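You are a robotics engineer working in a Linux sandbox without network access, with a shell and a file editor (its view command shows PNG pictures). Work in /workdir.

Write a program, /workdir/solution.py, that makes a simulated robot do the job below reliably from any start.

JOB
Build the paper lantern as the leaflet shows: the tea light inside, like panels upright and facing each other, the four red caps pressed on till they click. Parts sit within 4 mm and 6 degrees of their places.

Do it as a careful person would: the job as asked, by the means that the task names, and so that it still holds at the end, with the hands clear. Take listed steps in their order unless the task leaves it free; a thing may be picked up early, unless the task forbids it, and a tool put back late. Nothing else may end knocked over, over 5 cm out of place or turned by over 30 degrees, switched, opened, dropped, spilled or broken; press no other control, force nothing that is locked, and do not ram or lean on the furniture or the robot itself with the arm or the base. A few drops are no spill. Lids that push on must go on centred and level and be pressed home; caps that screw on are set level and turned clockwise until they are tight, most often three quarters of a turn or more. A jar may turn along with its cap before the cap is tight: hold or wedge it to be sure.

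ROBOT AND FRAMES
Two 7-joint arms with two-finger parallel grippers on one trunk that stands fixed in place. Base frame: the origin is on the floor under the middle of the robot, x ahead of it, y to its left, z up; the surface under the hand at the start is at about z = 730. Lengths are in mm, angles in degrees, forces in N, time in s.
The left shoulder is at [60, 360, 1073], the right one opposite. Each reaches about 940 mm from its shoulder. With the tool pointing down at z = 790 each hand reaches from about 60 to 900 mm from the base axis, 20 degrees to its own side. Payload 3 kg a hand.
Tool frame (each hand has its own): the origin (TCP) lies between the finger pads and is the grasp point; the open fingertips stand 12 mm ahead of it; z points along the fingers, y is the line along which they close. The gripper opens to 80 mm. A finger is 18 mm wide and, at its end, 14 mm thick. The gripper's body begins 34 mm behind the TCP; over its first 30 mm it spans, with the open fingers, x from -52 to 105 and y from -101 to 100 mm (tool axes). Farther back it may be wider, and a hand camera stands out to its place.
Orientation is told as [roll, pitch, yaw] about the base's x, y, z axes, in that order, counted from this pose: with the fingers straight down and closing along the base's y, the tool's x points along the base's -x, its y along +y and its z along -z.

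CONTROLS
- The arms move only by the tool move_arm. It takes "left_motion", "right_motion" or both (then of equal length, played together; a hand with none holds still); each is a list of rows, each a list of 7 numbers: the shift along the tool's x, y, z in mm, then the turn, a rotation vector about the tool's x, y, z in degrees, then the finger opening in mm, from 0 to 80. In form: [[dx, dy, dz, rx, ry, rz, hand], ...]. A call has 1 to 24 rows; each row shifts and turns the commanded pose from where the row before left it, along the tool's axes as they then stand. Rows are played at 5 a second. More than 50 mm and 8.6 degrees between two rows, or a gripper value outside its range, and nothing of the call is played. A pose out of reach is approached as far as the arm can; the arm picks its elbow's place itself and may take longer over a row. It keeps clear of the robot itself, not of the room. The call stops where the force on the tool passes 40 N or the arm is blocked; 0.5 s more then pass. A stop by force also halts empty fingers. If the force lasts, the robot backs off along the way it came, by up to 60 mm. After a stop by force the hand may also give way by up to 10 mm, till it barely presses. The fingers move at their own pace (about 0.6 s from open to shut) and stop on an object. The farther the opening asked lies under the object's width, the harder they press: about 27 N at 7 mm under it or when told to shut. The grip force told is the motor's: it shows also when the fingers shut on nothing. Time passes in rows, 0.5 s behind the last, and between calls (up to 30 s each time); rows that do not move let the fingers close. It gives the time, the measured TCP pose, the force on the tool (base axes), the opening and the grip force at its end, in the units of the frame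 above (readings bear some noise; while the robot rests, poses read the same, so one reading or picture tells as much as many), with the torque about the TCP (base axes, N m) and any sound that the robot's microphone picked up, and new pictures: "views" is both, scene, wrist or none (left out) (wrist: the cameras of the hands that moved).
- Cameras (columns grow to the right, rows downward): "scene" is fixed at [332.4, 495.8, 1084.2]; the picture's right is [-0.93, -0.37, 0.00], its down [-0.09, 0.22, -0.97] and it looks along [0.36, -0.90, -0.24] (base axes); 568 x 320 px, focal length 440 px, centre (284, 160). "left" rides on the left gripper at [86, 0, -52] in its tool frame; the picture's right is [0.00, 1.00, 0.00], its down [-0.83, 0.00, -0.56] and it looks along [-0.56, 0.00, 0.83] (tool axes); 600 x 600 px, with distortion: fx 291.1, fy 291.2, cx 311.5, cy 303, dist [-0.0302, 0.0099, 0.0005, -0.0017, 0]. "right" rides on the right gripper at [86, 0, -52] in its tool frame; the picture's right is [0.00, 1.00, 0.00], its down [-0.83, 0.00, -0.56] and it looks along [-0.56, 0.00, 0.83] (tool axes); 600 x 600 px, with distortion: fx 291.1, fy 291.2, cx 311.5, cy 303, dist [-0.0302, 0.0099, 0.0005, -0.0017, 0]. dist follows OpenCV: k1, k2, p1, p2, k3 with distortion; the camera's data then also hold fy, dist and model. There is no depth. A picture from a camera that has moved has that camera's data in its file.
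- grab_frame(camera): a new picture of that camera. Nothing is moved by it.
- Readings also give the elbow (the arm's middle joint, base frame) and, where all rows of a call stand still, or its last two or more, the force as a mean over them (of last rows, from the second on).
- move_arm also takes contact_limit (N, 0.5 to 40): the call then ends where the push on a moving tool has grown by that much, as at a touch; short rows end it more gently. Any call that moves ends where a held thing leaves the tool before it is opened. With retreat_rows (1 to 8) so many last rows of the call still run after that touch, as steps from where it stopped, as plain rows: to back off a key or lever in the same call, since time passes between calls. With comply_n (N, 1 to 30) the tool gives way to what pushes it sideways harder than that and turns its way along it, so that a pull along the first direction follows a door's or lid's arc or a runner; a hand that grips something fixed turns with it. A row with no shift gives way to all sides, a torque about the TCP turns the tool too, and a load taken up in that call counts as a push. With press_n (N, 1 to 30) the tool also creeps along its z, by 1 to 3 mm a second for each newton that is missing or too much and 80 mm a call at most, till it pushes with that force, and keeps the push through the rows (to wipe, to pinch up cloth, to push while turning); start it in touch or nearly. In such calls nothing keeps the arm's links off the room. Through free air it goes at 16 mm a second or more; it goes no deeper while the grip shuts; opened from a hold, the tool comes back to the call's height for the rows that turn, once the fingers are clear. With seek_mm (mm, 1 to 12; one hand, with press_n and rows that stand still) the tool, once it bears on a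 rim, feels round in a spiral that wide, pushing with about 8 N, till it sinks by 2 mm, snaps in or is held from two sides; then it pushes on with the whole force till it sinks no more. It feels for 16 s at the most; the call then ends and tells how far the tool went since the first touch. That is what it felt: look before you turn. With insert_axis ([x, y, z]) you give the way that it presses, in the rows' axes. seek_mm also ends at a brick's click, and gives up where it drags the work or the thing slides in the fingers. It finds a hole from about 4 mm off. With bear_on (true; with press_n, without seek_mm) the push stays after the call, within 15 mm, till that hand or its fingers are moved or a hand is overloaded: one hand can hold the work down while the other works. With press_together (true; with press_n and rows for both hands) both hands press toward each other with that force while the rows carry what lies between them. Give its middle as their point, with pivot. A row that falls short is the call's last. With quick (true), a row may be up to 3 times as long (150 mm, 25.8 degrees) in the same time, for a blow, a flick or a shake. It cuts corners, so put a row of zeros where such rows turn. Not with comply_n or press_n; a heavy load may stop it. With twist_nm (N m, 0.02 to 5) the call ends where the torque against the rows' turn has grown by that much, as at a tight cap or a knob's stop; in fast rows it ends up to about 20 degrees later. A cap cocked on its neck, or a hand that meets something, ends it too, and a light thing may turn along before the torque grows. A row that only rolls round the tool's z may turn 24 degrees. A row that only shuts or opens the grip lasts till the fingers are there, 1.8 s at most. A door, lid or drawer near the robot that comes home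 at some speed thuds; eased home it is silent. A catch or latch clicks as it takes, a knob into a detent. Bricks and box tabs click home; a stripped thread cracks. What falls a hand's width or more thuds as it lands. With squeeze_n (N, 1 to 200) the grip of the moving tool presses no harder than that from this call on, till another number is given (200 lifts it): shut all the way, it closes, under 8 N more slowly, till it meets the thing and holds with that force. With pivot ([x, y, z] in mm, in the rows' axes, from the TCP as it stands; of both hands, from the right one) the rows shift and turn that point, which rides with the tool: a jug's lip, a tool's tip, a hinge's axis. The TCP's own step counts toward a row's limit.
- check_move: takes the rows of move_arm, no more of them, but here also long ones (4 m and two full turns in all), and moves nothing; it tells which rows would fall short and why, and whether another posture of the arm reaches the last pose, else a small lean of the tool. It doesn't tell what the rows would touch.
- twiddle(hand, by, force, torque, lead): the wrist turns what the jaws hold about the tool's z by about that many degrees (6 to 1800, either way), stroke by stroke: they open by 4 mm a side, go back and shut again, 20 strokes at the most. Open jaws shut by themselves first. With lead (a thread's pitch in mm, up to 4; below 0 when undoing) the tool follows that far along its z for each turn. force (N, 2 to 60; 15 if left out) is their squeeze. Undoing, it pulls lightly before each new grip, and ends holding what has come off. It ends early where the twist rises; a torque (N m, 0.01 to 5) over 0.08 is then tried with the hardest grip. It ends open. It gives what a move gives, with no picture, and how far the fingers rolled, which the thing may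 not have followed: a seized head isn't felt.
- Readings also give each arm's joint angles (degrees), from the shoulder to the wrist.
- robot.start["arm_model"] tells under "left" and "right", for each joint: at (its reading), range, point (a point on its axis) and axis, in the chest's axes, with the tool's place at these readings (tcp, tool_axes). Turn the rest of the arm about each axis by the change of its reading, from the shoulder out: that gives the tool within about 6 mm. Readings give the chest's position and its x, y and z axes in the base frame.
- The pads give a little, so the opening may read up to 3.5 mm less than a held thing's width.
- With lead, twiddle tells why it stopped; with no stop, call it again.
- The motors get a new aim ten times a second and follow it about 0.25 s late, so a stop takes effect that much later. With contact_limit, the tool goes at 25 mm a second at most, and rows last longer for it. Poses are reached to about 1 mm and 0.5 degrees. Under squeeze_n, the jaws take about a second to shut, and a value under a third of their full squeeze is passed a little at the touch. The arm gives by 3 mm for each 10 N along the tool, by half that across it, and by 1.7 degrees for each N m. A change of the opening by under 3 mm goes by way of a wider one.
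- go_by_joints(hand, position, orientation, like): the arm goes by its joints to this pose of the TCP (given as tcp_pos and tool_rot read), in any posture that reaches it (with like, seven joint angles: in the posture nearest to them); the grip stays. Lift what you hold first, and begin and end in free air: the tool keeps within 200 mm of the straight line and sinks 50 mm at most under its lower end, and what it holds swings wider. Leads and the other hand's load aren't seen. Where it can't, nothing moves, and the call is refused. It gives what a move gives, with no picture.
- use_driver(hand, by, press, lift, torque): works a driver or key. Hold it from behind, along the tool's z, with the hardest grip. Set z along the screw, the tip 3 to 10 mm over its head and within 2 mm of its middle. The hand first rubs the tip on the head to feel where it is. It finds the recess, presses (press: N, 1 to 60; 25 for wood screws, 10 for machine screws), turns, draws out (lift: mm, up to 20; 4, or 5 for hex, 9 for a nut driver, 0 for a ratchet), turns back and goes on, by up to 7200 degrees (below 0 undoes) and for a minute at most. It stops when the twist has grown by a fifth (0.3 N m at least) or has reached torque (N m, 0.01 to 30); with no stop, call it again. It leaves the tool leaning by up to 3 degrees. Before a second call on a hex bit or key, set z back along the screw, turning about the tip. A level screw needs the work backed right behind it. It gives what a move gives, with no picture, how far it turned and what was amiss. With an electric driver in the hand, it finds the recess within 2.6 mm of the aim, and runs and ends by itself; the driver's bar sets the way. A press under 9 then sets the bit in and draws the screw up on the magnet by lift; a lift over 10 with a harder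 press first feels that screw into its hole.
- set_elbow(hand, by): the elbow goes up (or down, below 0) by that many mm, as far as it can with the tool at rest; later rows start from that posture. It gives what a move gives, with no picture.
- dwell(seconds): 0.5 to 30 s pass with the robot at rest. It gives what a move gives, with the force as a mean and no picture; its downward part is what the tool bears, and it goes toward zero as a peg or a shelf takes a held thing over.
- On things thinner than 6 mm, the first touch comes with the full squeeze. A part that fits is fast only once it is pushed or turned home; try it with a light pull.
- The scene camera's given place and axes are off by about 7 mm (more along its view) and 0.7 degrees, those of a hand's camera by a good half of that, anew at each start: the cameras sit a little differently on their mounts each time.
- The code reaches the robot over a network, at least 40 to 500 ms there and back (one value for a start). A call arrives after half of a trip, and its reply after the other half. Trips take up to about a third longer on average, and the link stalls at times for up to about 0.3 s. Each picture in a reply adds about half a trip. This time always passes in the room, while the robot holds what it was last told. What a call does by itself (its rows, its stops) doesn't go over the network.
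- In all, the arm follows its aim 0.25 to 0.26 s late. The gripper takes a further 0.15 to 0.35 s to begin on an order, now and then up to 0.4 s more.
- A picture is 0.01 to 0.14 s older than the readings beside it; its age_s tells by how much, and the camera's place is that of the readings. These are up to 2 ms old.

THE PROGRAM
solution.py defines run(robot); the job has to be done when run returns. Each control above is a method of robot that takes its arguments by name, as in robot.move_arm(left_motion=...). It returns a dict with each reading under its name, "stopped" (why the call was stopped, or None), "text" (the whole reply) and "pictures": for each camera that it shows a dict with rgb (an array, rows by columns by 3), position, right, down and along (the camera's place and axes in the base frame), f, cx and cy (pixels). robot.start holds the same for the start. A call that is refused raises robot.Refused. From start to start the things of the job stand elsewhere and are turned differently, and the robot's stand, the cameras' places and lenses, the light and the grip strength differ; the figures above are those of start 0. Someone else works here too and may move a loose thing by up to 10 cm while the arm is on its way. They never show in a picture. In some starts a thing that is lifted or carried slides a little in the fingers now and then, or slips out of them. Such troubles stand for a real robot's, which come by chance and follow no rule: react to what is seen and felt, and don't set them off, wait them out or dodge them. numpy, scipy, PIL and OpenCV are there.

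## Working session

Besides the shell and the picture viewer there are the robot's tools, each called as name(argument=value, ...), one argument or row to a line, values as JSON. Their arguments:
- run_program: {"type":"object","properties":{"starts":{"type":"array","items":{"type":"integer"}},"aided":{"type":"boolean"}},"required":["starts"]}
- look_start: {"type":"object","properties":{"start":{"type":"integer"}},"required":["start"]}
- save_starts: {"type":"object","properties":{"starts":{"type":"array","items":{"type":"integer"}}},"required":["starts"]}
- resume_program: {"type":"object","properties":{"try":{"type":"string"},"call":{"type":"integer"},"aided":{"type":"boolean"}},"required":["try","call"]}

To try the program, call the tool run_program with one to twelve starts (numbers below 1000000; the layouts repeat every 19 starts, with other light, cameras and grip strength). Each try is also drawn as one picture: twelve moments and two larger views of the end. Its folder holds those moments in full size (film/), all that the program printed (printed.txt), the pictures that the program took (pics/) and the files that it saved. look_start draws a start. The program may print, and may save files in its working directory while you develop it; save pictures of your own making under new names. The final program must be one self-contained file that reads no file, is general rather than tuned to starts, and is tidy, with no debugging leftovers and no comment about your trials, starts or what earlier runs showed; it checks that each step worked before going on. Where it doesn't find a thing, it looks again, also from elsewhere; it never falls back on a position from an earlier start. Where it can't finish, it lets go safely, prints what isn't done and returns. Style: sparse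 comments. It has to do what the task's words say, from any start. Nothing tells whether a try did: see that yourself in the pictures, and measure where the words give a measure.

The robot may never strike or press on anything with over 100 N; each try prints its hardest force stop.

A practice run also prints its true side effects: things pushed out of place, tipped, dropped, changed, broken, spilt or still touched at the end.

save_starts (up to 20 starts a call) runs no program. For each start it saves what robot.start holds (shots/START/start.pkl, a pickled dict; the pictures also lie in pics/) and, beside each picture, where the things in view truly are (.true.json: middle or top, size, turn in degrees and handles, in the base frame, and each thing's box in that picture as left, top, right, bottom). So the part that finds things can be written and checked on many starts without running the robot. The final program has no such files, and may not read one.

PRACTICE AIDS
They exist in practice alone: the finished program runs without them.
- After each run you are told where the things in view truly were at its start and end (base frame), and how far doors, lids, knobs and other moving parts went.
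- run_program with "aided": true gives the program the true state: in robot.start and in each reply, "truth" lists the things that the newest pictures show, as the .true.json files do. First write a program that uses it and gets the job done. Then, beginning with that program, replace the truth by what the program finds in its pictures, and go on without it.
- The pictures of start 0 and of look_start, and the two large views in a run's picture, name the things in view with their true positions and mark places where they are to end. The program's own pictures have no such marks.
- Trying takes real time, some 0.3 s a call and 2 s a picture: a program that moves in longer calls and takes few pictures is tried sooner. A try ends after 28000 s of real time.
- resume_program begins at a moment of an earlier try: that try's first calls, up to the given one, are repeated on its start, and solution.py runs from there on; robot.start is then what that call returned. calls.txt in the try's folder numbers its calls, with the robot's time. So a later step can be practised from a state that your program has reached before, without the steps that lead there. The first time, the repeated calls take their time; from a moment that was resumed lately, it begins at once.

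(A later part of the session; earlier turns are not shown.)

```bash
cd /workdir; cat src/a_geom.py src/b_models.py src/d_arm.py
```

```text
"""Builds the paper lantern: tea light, posts, blossom panels, wave panels, top frame, caps.

Poses are 4x4 matrices in the robot's base frame, in mm and degrees. Each part is found
by fitting an edge model of it to the hand cameras' pictures, before and after each move.
"""
import collections
import copy
import functools
import itertools
import math

import cv2
import numpy as np
from scipy.ndimage import gaussian_filter1d
from scipy.optimize import least_squares
from scipy.spatial.distance import cdist
from scipy.spatial.transform import Rotation

UP = np.array([0.0, 0.0, 1.0])
CORNERS = ((1, -1), (1, 1), (-1, -1), (-1, 1))

PITCH = 52.0
BASE_HALF, BASE_HEIGHT = 72.0, 26.0
POST_BODY, TENON, PIN = 110.0, 20.0, 17.0
PANEL_HALF, PANEL_HEIGHT = 47.0, 109.0
FRAME_HALF, FRAME_INNER, FRAME_THICK = 66.0, 40.0, 8.0
BOARD_THICK = 9.0


class Trouble(Exception):
    """A step did not work out."""


# ---------------------------------------------------------------- geometry

def at(x=0.0, y=0.0, z=0.0):
    T = np.eye(4)
    T[:3, 3] = x, y, z
    return T


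def spin(vector):
    T = np.eye(4)
    T[:3, :3] = cv2.Rodrigues(np.radians(np.asarray(vector, float)))[0]
    return T


def rx(a):
    return spin((a, 0, 0))


def ry(a):
    return spin((0, a, 0))


def rz(a):
    return spin((0, 0, a))


def inv(T):
    out = np.eye(4)
    out[:3, :3] = T[:3, :3].T
    out[:3, 3] = -T[:3, :3].T @ T[:3, 3]
    return out


def carry(T, points):
    return np.asarray(points, float) @ T[:3, :3].T + T[:3, 3]


def step(x):
    return at(*x[:3]) @ spin(x[3:6])


def steps_of(x):
    T = np.tile(np.eye(4), (len(x), 1, 1))
    T[:, :3, :3], T[:, :3, 3] = Rotation.from_rotvec(x[:, 3:], degrees=True).as_matrix(), x[:, :3]
    return T


def turn_of(T):
    return Rotation.from_matrix(T[:3, :3]).as_rotvec(degrees=True)


def norm(v):
    return float(np.linalg.norm(v))


def unit(v):
    v = np.asarray(v, float)
    return v / (np.linalg.norm(v, axis=-1, keepdims=True) + 1e-30)


def wrap(a, period=360.0):
    return (a + period / 2) % period - period / 2


def heading(v):
    return math.degrees(math.atan2(v[1], v[0]))


def lean(T):
    return math.degrees(math.acos(np.clip(T[2, 2], -1, 1)))


def span(limit, pace):
    n = int(round(limit / pace))
    return np.arange(-n, n + 1) * float(pace)


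def down(yaw=0.0, tilt=0.0):
    """Fingers down. The camera rides toward yaw + 180; a positive tilt raises it."""
    return rz(yaw) @ ry(180 + tilt)


def box(x, y, z, T=None):
    lo, hi = np.array([x, y, z], float).T
    middle = at(*(lo + hi) / 2)
    return (middle if T is None else T @ middle), np.abs(hi - lo) / 2


def moved(T, boxes):
    return [(T @ B, half) for B, half in boxes]


def distances(points, boxes):
    """Each point's distance to the nearest box, below zero inside one."""
    least = np.full(len(points), 1e3)
    for B, half in boxes:
        q = np.abs((points - B[:3, 3]) @ B[:3, :3]) - half
        least = np.minimum(least, np.linalg.norm(np.maximum(q, 0), axis=1) + np.minimum(q.max(1), 0))
    return least


def clearance(these, those, enough=30.0):
    """The least gap between two lists of boxes, up to `enough`, by their separating axes."""
    if not these or not those:
        return enough
    (A, a), (B, b) = (map(np.array, zip(*boxes)) for boxes in (these, those))
    reach_a, reach_b = (np.einsum("nij,nj->ni", np.abs(T[:, :3, :3]), half) for T, half in ((A, a), (B, b)))
    i, j = np.nonzero((np.abs(A[:, None, :3, 3] - B[:, :3, 3]) - reach_a[:, None] - reach_b).max(2) < enough)
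    if not len(i):
        return enough
    Ra, Rb = A[i, :3, :3], B[j, :3, :3]
    u, v = Ra.transpose(0, 2, 1), Rb.transpose(0, 2, 1)
    axes = np.concatenate([u, v, unit(np.cross(u[:, :, None], v[:, None]).reshape(-1, 9, 3) + 1e-9)], 1)
    gaps = (np.abs(axes @ (A[i, :3, 3] - B[j, :3, 3])[..., None])
            - np.abs(axes @ Ra) @ a[i, :, None] - np.abs(axes @ Rb) @ b[j, :, None])
    return min(enough, float(gaps.max(1).min()))


def depths(eye, rays, boxes, grow=0.0):
    """How far each unit ray from the eye goes before it meets a box."""
    out = np.full(len(rays), 1e4)
    for B, half in boxes:
        o = ((eye - B[:3, 3]) @ B[:3, :3])[:, None]
        d = B[:3, :3].T @ rays.T + 1e-12
        a, b = (-half[:, None] - grow - o) / d, (half[:, None] + grow - o) / d
        near, far = np.minimum(a, b).max(0), np.maximum(a, b).min(0)
        out = np.where((near < far) & (far > 0), np.minimum(out, near), out)
    return out


def hidden(eye, points, boxes, grow=0.0, short=0.0):
    """Which points lie behind or in a box as seen from the eye, ignoring the last `short` mm."""
    return depths(eye, unit(points - eye), boxes, grow) < np.linalg.norm(points - eye, axis=1) - short


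def patches(boxes, pace):
    """The outside of the boxes in small pieces: their middles, and their normals scaled by their areas."""
    middles, areas = [], []
    for (B, half), axis, side in itertools.product(boxes, range(3), (-1, 1)):
        counts = np.ceil(2 * half / pace)
        ticks = [(np.arange(n) + 0.5) / n * 2 - 1 for n in counts]
        ticks[axis] = [side]
        points = carry(B, np.array(list(itertools.product(*ticks))) * half)
        points = points[distances(points + 0.05 * side * B[:3, axis], boxes) > 0]
        middles.append(points)
        areas.append(np.tile(side * B[:3, axis] * np.prod(np.delete(2 * half / counts, axis)), (len(points), 1)))
    return np.vstack(middles), np.vstack(areas)


def corners(boxes):
    return np.vstack([carry(B, np.array(list(itertools.product((-1, 1), repeat=3))) * half) for B, half in boxes])


@functools.lru_cache(64)
def finger_boxes(gap):
    out = []
    for s in (-1, 1):
        g = gap / 2
        out += [box((-9, 9), (s * g, s * (g + 14)), (-5, 12)),
                box((-10, 10), (s * (g + 8), s * (g + 20)), (-14, -5)),
                box((-11, 11), (s * (g + 11), s * (g + 26)), (-34, -14))]
    return out


PALM = [box((-21, 21), (-101, 101), (-60, -34)), box((-28, 28), (-101, 101), (-125, -60)),
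        box((-52, -28), (-17, 17), (-85, -45))]
HAND = PALM + [box((-13, 13), (-18, 18), (-25, 0), at(86, 0, -52) @ ry(-34)),
               box((28, 80), (-7, 7), (-96, -64)),
               box((-44, 44), (-44, 44), (-260, -125)),
               box((-28, 28), (-90, 90), (-150, -125))]
PADDED_HAND = [(B, half + 2) for B, half in HAND]


# ---------------------------------------------------------------- the parts

class Shape:
    """Points on a part's edges, each with its direction and the two faces that meet there."""

    def __init__(self, solids, middle, colour, coloured=None):
        self.solids, self.middle, self.colour = solids, np.array(middle, float), colour
        self.corners = corners(solids)
        self.size = np.linalg.norm(self.corners - self.middle, axis=1).max()
        self.skin, self.areas = patches(coloured or solids, 3 + self.size / 9)
        self.screens = []
        self.rows = []

    def edge(self, a, b, n1, n2, pace=4.0, drawn=False):
        """A drawn edge shows whenever a face of it does, any other only as an outline."""
        a, b = np.array(a, float), np.array(b, float)
        count = max(1, int(round(norm(b - a) / pace)))
        for s in (np.arange(count) + 0.5) / count:
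            self.rows.append([*(a + s * (b - a)), *unit(b - a), *unit(n1), *unit(n2), drawn])

    def square(self, a, b, n1, n2, pace=4.0, drawn=False, turns=(0, 90, 180, 270), centre=(0, 0, 0)):
        for angle in turns:
            R = rz(angle)[:3, :3]
            self.edge(R @ a + centre, R @ b + centre, R @ n1, R @ n2, pace, drawn)

    def lathe(self, profile, pace, drawn=(), facets=32, foot=True):
        """A round body from (radius, height) pairs, bottom to top. Without a foot it grows out of something."""
        def point(i, angle):
            return (profile[i][0] * math.cos(angle), profile[i][0] * math.sin(angle), profile[i][1])

        def normal(i, angle):
            if i < 0 or i >= len(profile) - 1:
                return UP if i >= 0 else -UP
            dr, dz = np.subtract(profile[i + 1], profile[i])
            return (dz * math.cos(angle), dz * math.sin(angle), -dr)

        half = math.pi / facets
        for a, i in itertools.product(np.arange(facets) * 2 * half, range(len(profile))):
            if i or foot:
                self.edge(point(i, a - half), point(i, a + half), normal(i - 1, a), normal(i, a), pace, i in drawn)
            if i < len(profile) - 1:
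                self.edge(point(i, a), point(i + 1, a), normal(i, a - half), normal(i, a + half), pace)

    def done(self):
        rows = np.array(self.rows)
        self.points, self.along, self.n1, self.n2 = (rows[:, i:i + 3] for i in (0, 3, 6, 9))
        self.drawn = rows[:, 12] > 0
        return self


def make_base():
    w = BASE_HALF
    s = Shape([box((-w, w), (-w, w), (-BASE_HEIGHT, 0)), box((-24, 24), (-24, 24), (0, 7))], (0, 0, -3), "brown")
    s.square((w, 3 - w, 0), (w, w - 3, 0), (1, 0, 0), UP, 7.0)
    for sx, sy in CORNERS:
        s.square((6.15, -4.5, 0), (6.15, 4.5, 0), UP, UP, 2.0, True, centre=(sx * PITCH, sy * PITCH, 0))
    return s.done()


def make_post():
    top = POST_BODY
    wood = [box((-10, 10), (-10, 10), (0, top)), box((-5.6, 5.6), (-5.6, 5.6), (-TENON, 0))]
    s = Shape(wood + [box((-3, 3), (-3, 3), (top, top + PIN))], (0, 0, 55), "brown", wood)
    s.screens = wood[:1]
    X = (1, 0, 0)
    s.square((10, 10, 2), (10, 10, top - 2), X, (0, 1, 0), 7.0)
    s.square((5.6, 5.6, 4 - TENON), (5.6, 5.6, -2), X, (0, 1, 0), 3.0)
    for side in (-1, 1):
        s.square((10, 2.6 * side, 3), (10, 2.6 * side, top - 8), X, X, 12.0, True)
        s.square((10, 5.4 * side, top), (10, 9.4 * side, top), X, UP, 1.0, True)
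        s.square((10, 3.4 * side, 0), (10, 9.2 * side, 0), X, -UP, 0.8)
    s.lathe([(3, top + 3), (3, top + PIN - 4), (1, top + PIN)], 1.2, facets=16, foot=False)
    return s.done()


def make_panel():
    w, h, pane, rail = PANEL_HALF, PANEL_HEIGHT, PANEL_HALF - 8, 7.2
    s = Shape([box((-w, w), (-2, 2), (0, h))], (0, 0, h / 2), "paper",
              [box((-pane, pane), (-0.3, 0.3), (rail, h - rail))])
    s.screens = [box((-w, w), (-0.3, 0.3), (0, h))]
    X, Y = np.eye(3)[:2]
    for side in (-1, 1):
        both = dict(turns=(0, 180))
        end, sill = (h, h - rail) if side > 0 else (0, rail)
        s.screens += [box((side * pane, side * w), (-2, 2), (0, h)), box((-w, w), (-2, 2), (end, sill))]
        s.square((w, 2 * side, 2), (w, 2 * side, h - 2), X, side * Y, 5.0, **both)
        s.square((2 - w, 2, end), (w - 2, 2, end), Y, side * UP, 5.0, **both)
        s.square((w, -1.2, end), (w, 1.2, end), X, side * UP, 0.4, **both)
        for y, drawn in ((2, False), (0.3, True)):
            s.square((pane, y * side, 10), (pane, y * side, h - 10), -X, side * Y, 9.0, drawn, **both)
            s.square((3 - pane, y, sill), (pane - 3, y, sill), Y, -side * UP, 9.0, drawn, **both)
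    return s.done()


def make_frame():
    w, i, h = FRAME_HALF, FRAME_INNER, FRAME_THICK
    bars = [box((i, w), (-w, w), (0, h), rz(a)) for a in (0, 90, 180, 270)]
    s = Shape(bars, (0, 0, h / 2), "brown")
    s.screens = bars
    for z, face in ((0, -UP), (h, UP)):
        s.square((w, 3 - w, z), (w, w - 3, z), (1, 0, 0), face, 7.0)
        s.square((i, 3 - i, z), (i, i - 3, z), (-1, 0, 0), face, 7.0)
    for sx, sy in CORNERS:
        s.square((3.8, -0.5, h), (3.8, 0.5, h), UP, UP, 1.0, True, range(0, 360, 30), (sx * PITCH, sy * PITCH, 0))
    return s.done()


def round_solid(radius, height):
    return [box((-0.924 * radius, 0.924 * radius), (-0.383 * radius, 0.383 * radius), (0, height), rz(a))
            for a in (0, 45, 90, 135)]


def make_light():
    s = Shape(round_solid(19, 19.5) + [box((-4, 4), (-4, 4), (19, 36))], (0, 0, 10), "white", round_solid(19, 19.5))
    s.screens = round_solid(18.4, 19) + [box((-2, 2), (-2, 2), (19, 30))]
    s.lathe([(19.1, 0), (19.1, 18), (17.8, 19.5)], 2.0)
    s.lathe([(4.3, 22), (4.35, 25), (3.3, 29), (1.8, 33), (0.5, 35.6)], 2.5, facets=12, foot=False)
    return s.done()


def make_cap():
    s = Shape(round_solid(9, 18), (0, 0, 9), "red")
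    s.lathe([(8.8, 0), (8.8, 11.5), (8.2, 14.5), (6.9, 16.6), (2.7, 18.4)], 1.5)
    return s.done()


SHAPES = dict(base=make_base(), post=make_post(), panel=make_panel(), frame=make_frame(),
              light=make_light(), cap=make_cap())

# The board with its racks and leaflet, in the base's frame: origin on top of the base, leaflet toward +x.
BOARD_FRONT = -200.0
BOARD = box((BOARD_FRONT, 335), (-355, 355), (-BASE_HEIGHT - BOARD_THICK, -BASE_HEIGHT))
TABLE = box((-900, 900), (-1200, 1200), (-200, -BASE_HEIGHT - BOARD_THICK))
POST_SLOTS = [at(-108 + 52 * k, 145, -6) for k in range(4)]
PANEL_SLOTS = [at(-125 + 58 * k, 265, -BASE_HEIGHT) @ rz(90) for k in range(4)]
FRAME_SLOT = at(-30, -260, -14)
RACKS = dict(post=(POST_SLOTS, TENON), panel=(PANEL_SLOTS, 12), frame=([FRAME_SLOT], 0))
LEAFLET = box((0, 60), (-212, 212), (-8, 310), at(138, 0, -21) @ ry(30))
BACKDROP = box((280, 300), (-1200, 1200), (-200, 900))
FIXTURES = [BOARD, TABLE, LEAFLET,
            box((-130, 70), (128, 162), (-BASE_HEIGHT, -6)),
            *(box((-55, 55), (-8, 8), (0, 12), slot) for slot in PANEL_SLOTS),
            *(box((-76, 76), (24 * s, 32 * s), (-12, 0), FRAME_SLOT) for s in (-1, 1))]


# ---------------------------------------------------------------- the arms

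WRIST, WRIST_OFFSET, ARM_REACH, ROLL_RANGE = 207.0, 88.0, 700.0, 148.0


def raised(T, height):
    return at(0, 0, height) @ T


def backed(T, height):
    """The tool raised, at first along the plane between its pads."""
    y = T[:3, 1]
    return at(*height * UP - y * (1, 1, 0) * y[2] * min(height, 45) / (1 - y[2] ** 2)) @ T


def tool_lean(T):
    return 180 - lean(T)


def room(T, solids, opening, load=(), enough=30.0):
    """The least gap that the hand, its fingers and its load leave at pose T."""
    return clearance(moved(T, [*PADDED_HAND, *finger_boxes(opening), *load]), solids, enough)


class Arm:
    def __init__(self, robot, state, side):
        self.robot, self.state, self.side = robot, state, side
        self.sign = 1 if side == "left" else -1
        self.shoulder = np.add(state["arm_model"][side]["point"][0], state["chest position"])
        self.read_pose()
        self.mount = inv(self.pose) @ camera_pose(state["pictures"][side])
        self.offset, self.tint = np.eye(4), np.zeros(2)
        self.midway = 0.0  # the tool's y at which the camera sees the jaws meet
        self.opening = 80.0
        self.load = self.hold = None

    def read(self, name):
        return self.state[f"{self.side}_{name}"]

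    def read_pose(self):
        self.pose = at(*self.read("tcp_pos"))
        self.pose[:3, :3] = Rotation.from_euler("xyz", self.read("tool_rot"), degrees=True).as_matrix() * (-1, 1, -1)

    @property
    def gap(self):
        return float(np.clip(self.read("finger_gap"), 0, 80))

    def solids(self):
        return moved(self.pose, HAND + finger_boxes(self.gap))

    def look(self):
        picture = self.robot.grab_frame(camera=self.side)["pictures"][self.side]
        self.pose = camera_pose(picture) @ inv(self.mount)
        return View(picture, self.offset, self.tint, moved(self.pose, PALM + finger_boxes(self.gap)))

    def correct(self, view):
        view.eye, view.tint = view.told @ self.offset, self.tint
        return view

    def facing(self, point, yaw, tilt, distance, aside=0.0, below=0.0):
        """The tool pose from which the camera has the point at that place before it."""
        T = down(yaw, tilt)
        return at(*(point - carry(T @ self.mount, (aside, -below, distance)))) @ T

    def split(self, T):
        """A tool pose as position, swing off the vertical, and yaw counted within the wrist's range."""
        axis = np.cross(-UP, T[:3, 2])
        swing = unit(axis) * tool_lean(T)
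        middle = self.middle_yaw(T)
        return np.r_[T[:3, 3], swing[:2], middle + wrap(heading(-(spin(-swing) @ T)[:3, 0]) - middle)]

    def middle_yaw(self, T):
        return heading(T[:3, 3] - self.shoulder) - 45 * self.sign

    def spare_reach(self, T):
        d = T[:3, 3] - WRIST * T[:3, 2] - self.shoulder
        along = d @ T[:3, 2]
        return ARM_REACH - math.hypot(along, math.sqrt(max(d @ d - along ** 2, 0)) - WRIST_OFFSET)

    def reaches(self, T):
        return self.spare_reach(T) >= 0 and abs(self.split(T)[5] - self.middle_yaw(T)) <= ROLL_RANGE

    def track(self, T):
        """Points under the arm, seen from above, with the tool at T."""
        return np.linspace(self.shoulder, T[:3, 3] - WRIST * T[:3, 2], 25)[:, :2]

    def drawn_in(self, T):
        inward = unit((self.shoulder - T[:3, 3]) * (1, 1, 0))
        return at(*inward * min(self.spare_reach(T), 0) * -1.15) @ T

    def between(self, a, b, pace, turn=8.0):
        a, b = self.split(a), self.split(b)
        d = b - a
        count = max(1, math.ceil(max(norm(d[:3]) / pace, (norm(d[3:5]) + abs(d[5])) / turn)))
        return [at(*v[:3]) @ spin((v[3], v[4], 0)) @ down(v[5]) for v in np.linspace(a, b, count + 1)[1:]]

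    def rows(self, path, pace, turn=8.0, pause=1, start=None):
        out, last = [], self.pose if start is None else start
        for goal in path:
            for T in self.between(last, goal, pace, turn):
                change = inv(last) @ T
                out.append([*map(float, change[:3, 3]), *map(float, turn_of(change)), self.opening])
                last = T
            out += self.still(pause)
        return out

    def still(self, count):
        return [[0.0] * 6 + [self.opening]] * count

    def can(self, path):
        rows = self.rows(path, 1000, 70, 0)[:24]
        try:
            return "fall short:" not in self.robot.check_move(**{self.side + "_motion": rows})["text"]
        except self.robot.Refused:
            return False

    def play(self, rows, **options):
        """Plays the rows and tells why they were stopped, if they were."""
        for i in range(0, len(rows), 24):
            self.send(rows[i:i + 24], **options)
            stopped = self.state["stopped"]
            if self.load:
                self.feel_load(stopped)
            if stopped:
                return stopped
        return None

    def send(self, rows, **options):
        try:
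            reply = self.robot.move_arm(**{self.side + "_motion": rows}, **options)
        except self.robot.Refused as refusal:
            raise Trouble(f"a move was refused: {refusal}")
        self.state.update(reply)
        self.state["sounds"] += (reply.get("heard") or "").replace(",", " ").split()
        self.read_pose()

    def feel_load(self, stopped):
        part = self.load
        part.pose = self.pose @ self.hold
        if stopped:
            self.send(self.still(3))
        if self.gap < 1.5:
            self.load, part.lost = None, True
            raise Trouble(f"the {part.name} slipped out of the fingers")

    def go(self, *path, pace=40.0, **options):
        for way in (path, path[-1:]):
            stopped = self.play(self.rows(way, pace), **options)
            miss = inv(self.pose) @ path[-1]
            if stopped or norm(miss[:3, 3]) < 8 and norm(turn_of(miss)) < 4:
                return stopped
        return "it fell short"

    def rise(self, height, pace=10.0):
        return self.go(self.drawn_in(backed(self.pose, height)), pace=pace)

    def set_fingers(self, opening):
        self.opening = float(np.clip(opening, 0, 80))
        self.play(self.still(3))

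    def align(self, goal, tip=(0, 0, 0), within=0.3):
        """Small yielding moves till the point `tip` of the tool is where the goal has it."""
        for attempt in range(8):
            error = carry(goal, tip) - carry(self.pose, tip)
            askew = norm(turn_of(inv(self.pose) @ goal)) > 0.6 + 0.15 * attempt
            if not askew and norm(error * (1, 1, 0.4)) < within + 0.03 * attempt:
                return True
            if askew or norm(error) > 8:
                self.go(goal, pace=8.0, contact_limit=8)
            else:
                self.play(self.rows([at(*error) @ self.pose], 4.0, pause=0), comply_n=5)
        return False

    def press(self, force, rows, **options):
        """Creeps straight down till it bears with that force."""
        axis = [float(v) for v in -self.pose[2, :3]]
        return self.play(self.still(rows), press_n=force, insert_axis=axis, **options)

    def touch_down(self, goal):
        """Feels for the surface at that pose and tells how much higher it is, or None if it is not there."""
        if self.go(raised(goal, 3.5), pace=4.0, contact_limit=3):
            return None
        self.align(raised(goal, 2.5), within=0.6)
        self.press(2, 12)
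        self.play(self.still(1))
        height = self.pose[2, 3] - goal[2, 3]
        return height if abs(height) < 2.5 else None

    def route(self, goal, solids, opening):
        """Up, across and down again, no higher than needed. None if there is no such way."""
        load = moved(self.hold, self.load.shape.solids) if self.load else ()
        opening = self.gap if self.load else max(self.gap, opening)
        start, tight, wanted = self.pose, [], 24 if self.load else 16
        at_start, at_goal = (room(T, solids, opening, load) for T in (start, goal))

        def least(a, b, needed):
            gap = 30.0
            for T in self.between(a, b, 15, 8):
                gap = min(gap, room(T, solids, opening, load))
                if gap < needed:
                    break
            return gap

        def ways():
            for lift in (0, 20, 45, 70, 100, 130, 165, 200, 240):
                level = max(start[2, 3], goal[2, 3]) + lift
                a, b = (self.drawn_in(raised(T, level - T[2, 3])) for T in (start, goal))
                if least(start, a, -50) < min(at_start - 1.5, 3) or least(goal, b, -50) < min(at_goal - 1.5, 3):
                    continue
                gap = min(least(a, b, 5), room(a, solids, opening, load))
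                path = [T for T, end in ((a, start), (b, goal)) if norm(T[:3, 3] - end[:3, 3]) > 3] + [goal]
                if gap >= wanted:
                    yield path
                elif gap >= 5:
                    tight.append((gap, path))
            yield from (path for _, path in sorted(tight, key=lambda way: -way[0]))

        return next((path for path in itertools.islice(ways(), 4) if self.can(path)), None)
```

```bash
cd /workdir; cat src/e_plan.py src/h_fallen.py
```

```text
# ---------------------------------------------------------------- where to grip

ROUND = tuple(range(0, 360, 15))
TILTS = sorted(range(-55, 56, 5), key=abs)


MAKESHIFT, ANY_COST = 125, 260


def grips_of(kind):
    """Tool poses in the part's frame that hold it, each with a cost."""
    if kind == "frame":
        return [(abs(tilt) + extra, at(-PITCH - 1, 0, z) @ down(yaw, tilt)) for yaw in (90, -90)
                for tilt in TILTS[:7] for z, extra in ((4, 0), (7, 2), (10, 4), (13.5, 8), (15, 12))]
    if kind == "panel":
        return [(abs(tilt) + 0.6 * abs(x), at(x, 0, PANEL_HEIGHT - 8) @ down(0, tilt))
                for tilt in TILTS for x in (0, -14, 14, -28, 28)]
    heights = dict(light=(21, 23, 24.5), post=(96, 99, 102), cap=(13.8, 15, 16.5, 18.5))[kind]
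    return [(0.5 * abs(tilt) + 2 * i, at(0, 0, z) @ down(0, tilt)) for tilt in TILTS for i, z in enumerate(heights)]


def makeshift_grips(kind):
    """Grips that serve only to set a fallen part right: on any edge of a panel, and across anything that lies."""
    if kind == "frame":
        return []
    if kind == "panel":
        halves = (PANEL_HALF, PANEL_HEIGHT / 2)
        return [(MAKESHIFT + 0.1 * abs(tilt - 45 * x), at(0, 0, halves[1]) @ ry(90 * edge)
                 @ at(x * (halves[edge % 2] - 11), 0, halves[1 - edge % 2] - 8) @ down(0, tilt))
                for edge in range(4) for x in (0, -0.5, 0.5, -1, 1) for tilt in (0, -15, 15, -30, 30, -45, 45, -55, 55)]
    offsets, heights = dict(light=((0, 5), (17, 10, 21)), post=((5, 8), (90, 70, 50, 20)), cap=((6, 8.5), (13, 9, 17)))[kind]
    return [(MAKESHIFT + 0.5 * x + i, at(side * x, 0, z) @ down(0, side * tilt)) for side in (-1, 1)
            for tilt in (35, 45, 55, 70, 90, 110, 135) for x in offsets for i, z in enumerate(heights)]


# Per kind: its width between the pads, and the turns that leave it unchanged.
KINDS = dict(base=(0, (0,)), light=(38, ROUND), post=(20, (0, 90, 180, 270)), panel=(4, (0, 180)),
             frame=(26, (0, 90, 180, 270)), cap=(17.4, ROUND))
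GRIPS = {kind: sorted((option for option in grips_of(kind) + makeshift_grips(kind)
                       if clearance(moved(option[1], HAND), SHAPES[kind].solids) > 0.9), key=lambda option: option[0])
         for kind in KINDS if kind != "base"}


class Part:
    def __init__(self, kind, name, pose=None):
        self.kind, self.name, self.pose, self.shape = kind, name, pose, SHAPES[kind]
        self.width, self.turns = KINDS[kind]
        self.lost = pose is None
        self.seat, self.clicked = None, False

    def solids(self):
        return moved(self.pose, self.shape.solids)

    @property
    def middle(self):
        return carry(self.pose, self.shape.middle)

    @property
    def top(self):
        return carry(self.pose, self.shape.corners)[:, 2].max()

    @property
    def fallen(self):
        return lean(self.pose) > 12

    def posed(self, pose):
        return Part(self.kind, self.name, pose)

    def miss(self, pose):
        """How far the part is from that pose, in mm and degrees."""
        turns = [lean(inv(pose) @ self.pose)]
        if self.turns != ROUND:
            turns.append(abs(wrap(heading((inv(pose) @ self.pose)[:3, 0]), 360 / len(self.turns))))
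        return norm(self.middle - carry(pose, self.shape.middle)), max(turns)


class Seat:
    """A place for a part, how far the part goes into or over it, and whether it is in the lantern."""

    def __init__(self, pose, entry, final=True):
        self.pose, self.entry, self.final = pose, entry, final


Stance = collections.namedtuple("Stance", "cost part tool opening")
Plan = collections.namedtuple("Plan", "cost arm part seat take leave grip")


def stances(arm, part, pose, grip, rise, cants=(0,)):
    """The tool poses within reach for a grip on the part at `pose`, cheapest first."""
    found = []
    for turn, cant in itertools.product(part.turns, cants):
        T = pose @ rz(turn) @ grip @ rx(cant)
        spare = min(arm.spare_reach(T), arm.spare_reach(raised(T, rise)))
        if spare >= 0 and tool_lean(T) < 62 and arm.reaches(T):
            roll = abs(arm.split(T)[5] - heading(T[:3, 3] - arm.shoulder))
            cost = 0.25 * tool_lean(T) + 0.03 * roll + 0.5 * max(0, 10 - spare) + 1.5 * abs(cant)
            found.append(Stance(cost, pose @ rz(turn), T, 0))
    return sorted(found, key=lambda s: s.cost)


def roomiest(options, width, solids, limit):
    """The cheapest stance once tight room is counted in, if any stays under the limit."""
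    best = None
    for option, (extra, dear) in itertools.product(options, ((13, 0), (6, 6))):
        cost = option.cost + dear
        if cost >= limit or room(option.tool, solids, width + extra, enough=1) < 1:
            continue
        gap = 7.0
        for height in (7, 20, 40, 65, 95, 130):
            gap = min(gap, room(backed(option.tool, height), solids, width + extra, enough=7))
            if gap < 2:
                break
        cost += 4 * (7 - gap)
        if gap >= 2 and cost < limit:
            best, limit = option._replace(cost=cost, opening=width + extra), cost
    return best


def plan_move(arm, part, seat, solids, limit=120.0, barred=()):
    """The best way for the arm to take the part to the seat, or None."""
    best = None
    cants = (0, -5, 5, -10, 10) if part.kind == "cap" and limit > 50 and not part.fallen else (0,)
    for index, (cost, grip) in enumerate(GRIPS[part.kind]):
        if cost >= limit:
            break
        if index in barred:
            continue
        takes = stances(arm, part, part.pose, grip, 25, cants)
        leaves = stances(arm, part, seat.pose, grip, seat.entry + 14)
        if not takes or not leaves:
            continue
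        take = roomiest(takes, part.width, solids, limit - cost - leaves[0].cost)
        leave = take and roomiest(leaves, part.width, solids, limit - cost - take.cost)
        if leave:
            limit = cost + take.cost + leave.cost
            best = Plan(limit, arm, part, seat, take, leave, index)
    return best


# ---------------------------------------------------------------- parts that have fallen

PRY_GAP, PRY_FORCE = 40.0, 11.0
Shove = collections.namedtuple("Shove", "arm opening start touch motions grounded")


def arc(middle, course, turn, length):
    """Level rigid motions that carry the point along an arc, in steps of 10 mm."""
    count, start = round(length / 10), at(*middle) @ rz(course)
    half = rz(turn / count / 2)
    return [start @ np.linalg.matrix_power(half @ at(10) @ half, i + 1) @ inv(start) for i in range(count)]


def pried(corner, length, angle, squeeze=0.0):
    """The middle of the free edge of a panel that is swung up by that angle, its foot in the corner."""
    return carry(corner @ ry(angle), (squeeze - length, 0, 2)) - 2 * math.sin(math.radians(angle)) * 2 * corner[:3, 0]


def prying(corner, tip, angle, side):
    """The tool pose that has the inner edge of one fingertip at `tip`, rolled to suit the panel's angle."""
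    roll = max(5.5 - 0.6 * angle, -35)
    return at(*tip) @ down(heading(side * corner[:3, 0]) - 90) @ rx(-side * roll) @ at(0, side * PRY_GAP / 2, -12)


class Rescuer(Handler):
    """Gets fallen parts back on their feet. A flat panel is slid off the board and pried up against its edge."""

    def set_right(self, part):
        """Makes one move toward standing the part up, and tells whether there was one to make."""
        rests, solids = self.rests(part), self.solids(part)
        plan = self.plan(part, rests, ANY_COST)
        if plan is None and part.kind != "frame":
            halfway = [seat for seat in self.rests(part, (90, -90)) if max(part.miss(seat.pose)) > 20
                       and any(plan_move(self.right, part.posed(seat.pose), rest, solids, ANY_COST) for rest in rests)]
            plan = self.plan(part, halfway, ANY_COST)
        if plan:
            self.carry_out(plan)
        return bool(plan) or part.kind == "panel" and self.pry(part) or self.shove(part)

    def corner(self, y):
        """A place where the board's front edge meets the table."""
        return self.board @ at(BOARD_FRONT, y, -BASE_HEIGHT - BOARD_THICK)

    def pry_paths(self, panel, y, length):
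        """The arms and finger sides with room to pry the panel up at that place, each with its path."""
        corner, solids = self.corner(y), self.solids(panel)[2:]
        swept = [box((-150, 0), (-60, 60), (0, 4), corner), box((0, 4), (-60, 60), (12, 110), corner @ ry(32))]
        for arm, side in itertools.product((self.right, self.left), (-1, 1)):
            path = [prying(corner, pried(corner, length, angle), angle, side) for angle in (0, 30, 60, 100, 106)]
            if (clearance(swept, solids) > 3 and all(map(arm.reaches, path))
                    and all(room(T, solids, PRY_GAP) > 6 for T in path)):
                yield arm, side, path

    def pry(self, panel):
        """Swings a panel that lies against the board's edge up and over onto the other finger, and racks it."""
        points = carry(inv(self.corner(0)), carry(panel.pose, panel.shape.corners))
        if np.abs(np.sort(points[:, 0])[4:]).max() > 4 or points[:, 2].max() > 8:
            return False
        length = min((PANEL_HEIGHT, 2 * PANEL_HALF), key=lambda size: abs(size - np.ptp(points[:, 0])))
        y = points[:, 1].mean()
        for arm, side, path in self.pry_paths(panel, y, length):
            self.park(self.other(arm))
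            start = at(*-9 * self.board[:3, 0] - 0.65 * UP) @ path[0]
            if arm.can([raised(start, 30), start, *path]) and self.travel(arm, raised(start, 25), PRY_GAP):
                note("PRY", arm.side, side, y, length)  #D
                panel.lost = True
                if arm.touch_down(start) is None or not self.swing_up(arm, panel, self.corner(y), length, side):
                    arm.go(at(*-8 * self.board[:3, 0]) @ arm.pose, raised(arm.pose, 40), pace=8.0)
                    raise Trouble(f"the {panel.name} could not be pried up")
                self.set_aside(arm)
                return True
        return False

    def swing_up(self, arm, panel, corner, length, side):
        """The arm's own give keeps the panel wedged, so the rows count from where it was told to be."""
        ahead, told = corner[:3, 0], arm.pose

        def tip():
            return carry(arm.pose, (0, -side * PRY_GAP / 2, 12))

        def follow(*path, pace=20.0):
            nonlocal told
            rows, told = arm.rows(path, pace, pause=0, start=told), path[-1]
            arm.play(rows)
            note("pry", carry(inv(corner), tip()), arm.read("wrist_force"))  #D
            return norm(arm.read("wrist_force"))

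        aim = tip() + 0.2 * UP + ahead * (-length - carry(inv(corner), tip())[0])
        for _ in range(9):
            aim += 1.4 * ahead
            if follow(prying(corner, aim, 0, side), pace=2.0) > PRY_FORCE:
                break
        else:
            return False
        squeeze = (aim - tip()) @ ahead
        felt = at(*aim - pried(corner, length, 0, squeeze)) @ corner
        if follow(*(prying(felt, pried(felt, length, angle, squeeze * (1 - angle / 330)), angle, side)
                    for angle in np.linspace(0, 98, 25)[1:])) < 3:
            return False
        follow(prying(felt, pried(felt, length, 99, -2.5), 99, side), pace=2.5)
        caught = felt @ at(-7, 0, 1) @ ry(110) @ inv(corner @ at(0, 0, 2))
        goal = felt @ at(-7, 0, 1) @ ry(20) @ at(0, 0, length - 9) @ down(-90 * side)
        follow(goal, pace=3.0)
        panel.pose = caught @ panel.pose
        grip = inv(panel.pose) @ goal
        grip[1, 3] = 0
        self.grasp(arm, panel, grip)
        panel.lost = False
        return True

    def destination(self, part):
        """Where the part's middle should be slid to: a panel to where it can be pried up, all else to open ground."""
        here = carry(inv(self.board), part.middle)
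        if part.kind != "panel":
            return self.rests(part, (90,))[0].pose[:3, 3] if part.kind != "frame" else carry(self.board, (-160, -130, 0))
        lanes = sorted([here[1], *range(-280, 281, 20)], key=lambda y: abs(y - here[1]))
        y = next((y for y in lanes if all(any(self.pry_paths(part, y + off, PANEL_HEIGHT)) for off in (-12, 12))), here[1])
        return carry(self.corner(y), (-PANEL_HEIGHT / 2 - 12, 0, 0))

    def slides(self, part):
        """Courses and motions that bring the part nearer to its destination, best first."""
        goal, ahead = self.destination(part), heading(self.board[:3, 0])
        flat = part.kind == "panel" and abs(part.pose[2, 1]) > 0.9
        askew = wrap(ahead - heading(part.pose[:3, 2]), 90) if flat else 0
        here, there = carry(inv(self.board), [part.middle, goal])

        def left_to_go(middle, turn):
            return norm((goal - middle)[:2]) + 2.5 * abs(askew - turn) * (here[0] < BOARD_FRONT + 60)

        if flat and part.top < self.corner(0)[2, 3] + 8 and abs(askew) < 8 and abs(here[1] - there[1]) < 10:
            gap = -carry(inv(self.corner(0)) @ part.pose, part.shape.corners)[:, 0].max()
            yield ahead, arc(part.middle, ahead, 0, gap + 14), True
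        courses = [(ahead + angle, 0) for angle in range(0, 360, 15)]
        courses += [(ahead - askew + angle, askew) for angle in range(0, 360, 90) if flat]
        options = []
        for (course, turn), length in itertools.product(courses, (20, 40, 60, 80, 110, 140)):
            motions = arc(part.middle, course, turn, length)
            gain = left_to_go(part.middle, 0) - left_to_go(carry(motions[-1], part.middle), turn)
            slant = abs(wrap(course - ahead + askew, 90)) * flat
            if length > 1.1 * abs(turn):
                options.append((gain - 0.1 * length - 0.4 * slant, course, motions))
        options.sort(key=lambda option: -option[0])
        solids = self.solids(part)
        sunk = min(clearance(part.solids(), solids), 0) - 1
        blocked = []
        for worth, course, motions in options:
            if worth > -45:
                free = all(clearance(moved(M, part.solids()), solids, 1) > sunk for M in motions)
                if free:
                    yield course, motions, False
                else:
                    blocked.append((course, motions, False))
        yield from blocked

    def pusher(self, part, course, motions):
        """Ways to set the fingers behind the part and follow its motions with room to spare."""
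        solids, body = self.solids(part), part.solids()
        back = rz(course + 180)[:3, 0]
        behind = part.middle + back * (((corners(body) - part.middle) @ back).max() + 12)
        floor = self.floor(np.array([behind, part.middle])).max()
        wide = dict(panel=52, frame=52, post=36, light=14, cap=4)[part.kind]
        hands = [(yaw, wide) for yaw in (0, 180)] + [(yaw, 0) for yaw in (0, 180, 90, -90)]
        heights = [h for h in (0, 7, 14, 22, 28, 40, 55, 70, 90, 110, 130) if floor + h < part.top - 2.5]
        for height, tilt, (yaw, opening) in itertools.product(heights, (0, -15, 15, -30, 30), hands):
            T = down(course + yaw, tilt)
            tips = corners(moved(T, finger_boxes(opening)[::3]))
            T = at(*part.middle[:2], floor + height - tips[:, 2].min()) @ T
            offsets = np.arange(part.shape.size + 30, 0, -1.5)
            meets = next((d for d in offsets if clearance(moved(at(*back * d + 2 * UP) @ T, finger_boxes(opening)), body, 1) < 0), None)
            if meets is None:
                continue
            start, touch = (at(*back * d) @ T for d in (meets + 7, meets + 0.7))
            path = [raised(start, h) for h in (100, 70, 45, 20, 8, 2)]
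            if (all(room(P, solids + body, opening, enough=2) > 1.5 for P in path)
                    and all(room(raised(M @ touch, 2), solids, opening, enough=2) > 1.5 for M in motions)):
                for arm in (self.right, self.left):
                    if all(map(arm.reaches, (path[0], start, motions[-1] @ touch))):
                        yield Shove(arm, opening, start, touch, motions, height == 0 and floor == self.floor(start[None, :3, 3])[0])

    def shove(self, part):
        """Pushes the part a stretch with the fingers' sides, and tells whether there was a way to."""
        fresh = (slide for slide in self.slides(part) if not any(
            norm(place - part.middle) < 6 and abs(wrap(slide[0] - course)) < 20 for place, course in self.shoved))
        for course, motions, _ in itertools.islice(fresh, 60):
            for way in itertools.islice(self.pusher(part, course, motions), 3):
                arm, path = way.arm, [M @ way.touch for M in motions]
                self.park(self.other(arm))
                above = raised(way.start, 25)
                if arm.can([above, way.start, *path[::-3][::-1]]) and self.travel(arm, above, way.opening):
                    note("SHOVE", part.name, arm.side, course, len(motions), way.opening, arm.split(way.start), way.grounded)  #D
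                    self.shoved.append((part.middle, course))
                    self.push(part, way, path)
                    return True
        return False

    def push(self, part, way, path):
        arm = way.arm
        if way.grounded:
            lift = arm.touch_down(way.start)
        else:
            lift = None if arm.go(raised(way.start, 1), pace=4.0, contact_limit=3) else 0
        if lift is not None:
            path = [raised(T, lift + 1) for T in (way.start, way.touch, *path)]
            arm.play(arm.rows(path, 5.0, pause=0), contact_limit=4)
            change = arm.pose @ inv(path[1])
            note("pushed", lift, six(inv(path[-1]) @ arm.pose))  #D
            swept = [solid for M in way.motions for solid in moved(M, part.solids())]
            for other in self.parts[1:]:
                other.lost |= other.seat is None and other.pose is not None and clearance(other.solids(), swept) < 1
            part.pose = change @ part.pose
            arm.go(change @ raised(way.start, lift + 2), pace=5.0)
        part.lost = True
        arm.go(arm.drawn_in(raised(arm.pose, 40)), pace=10.0, contact_limit=6)
```

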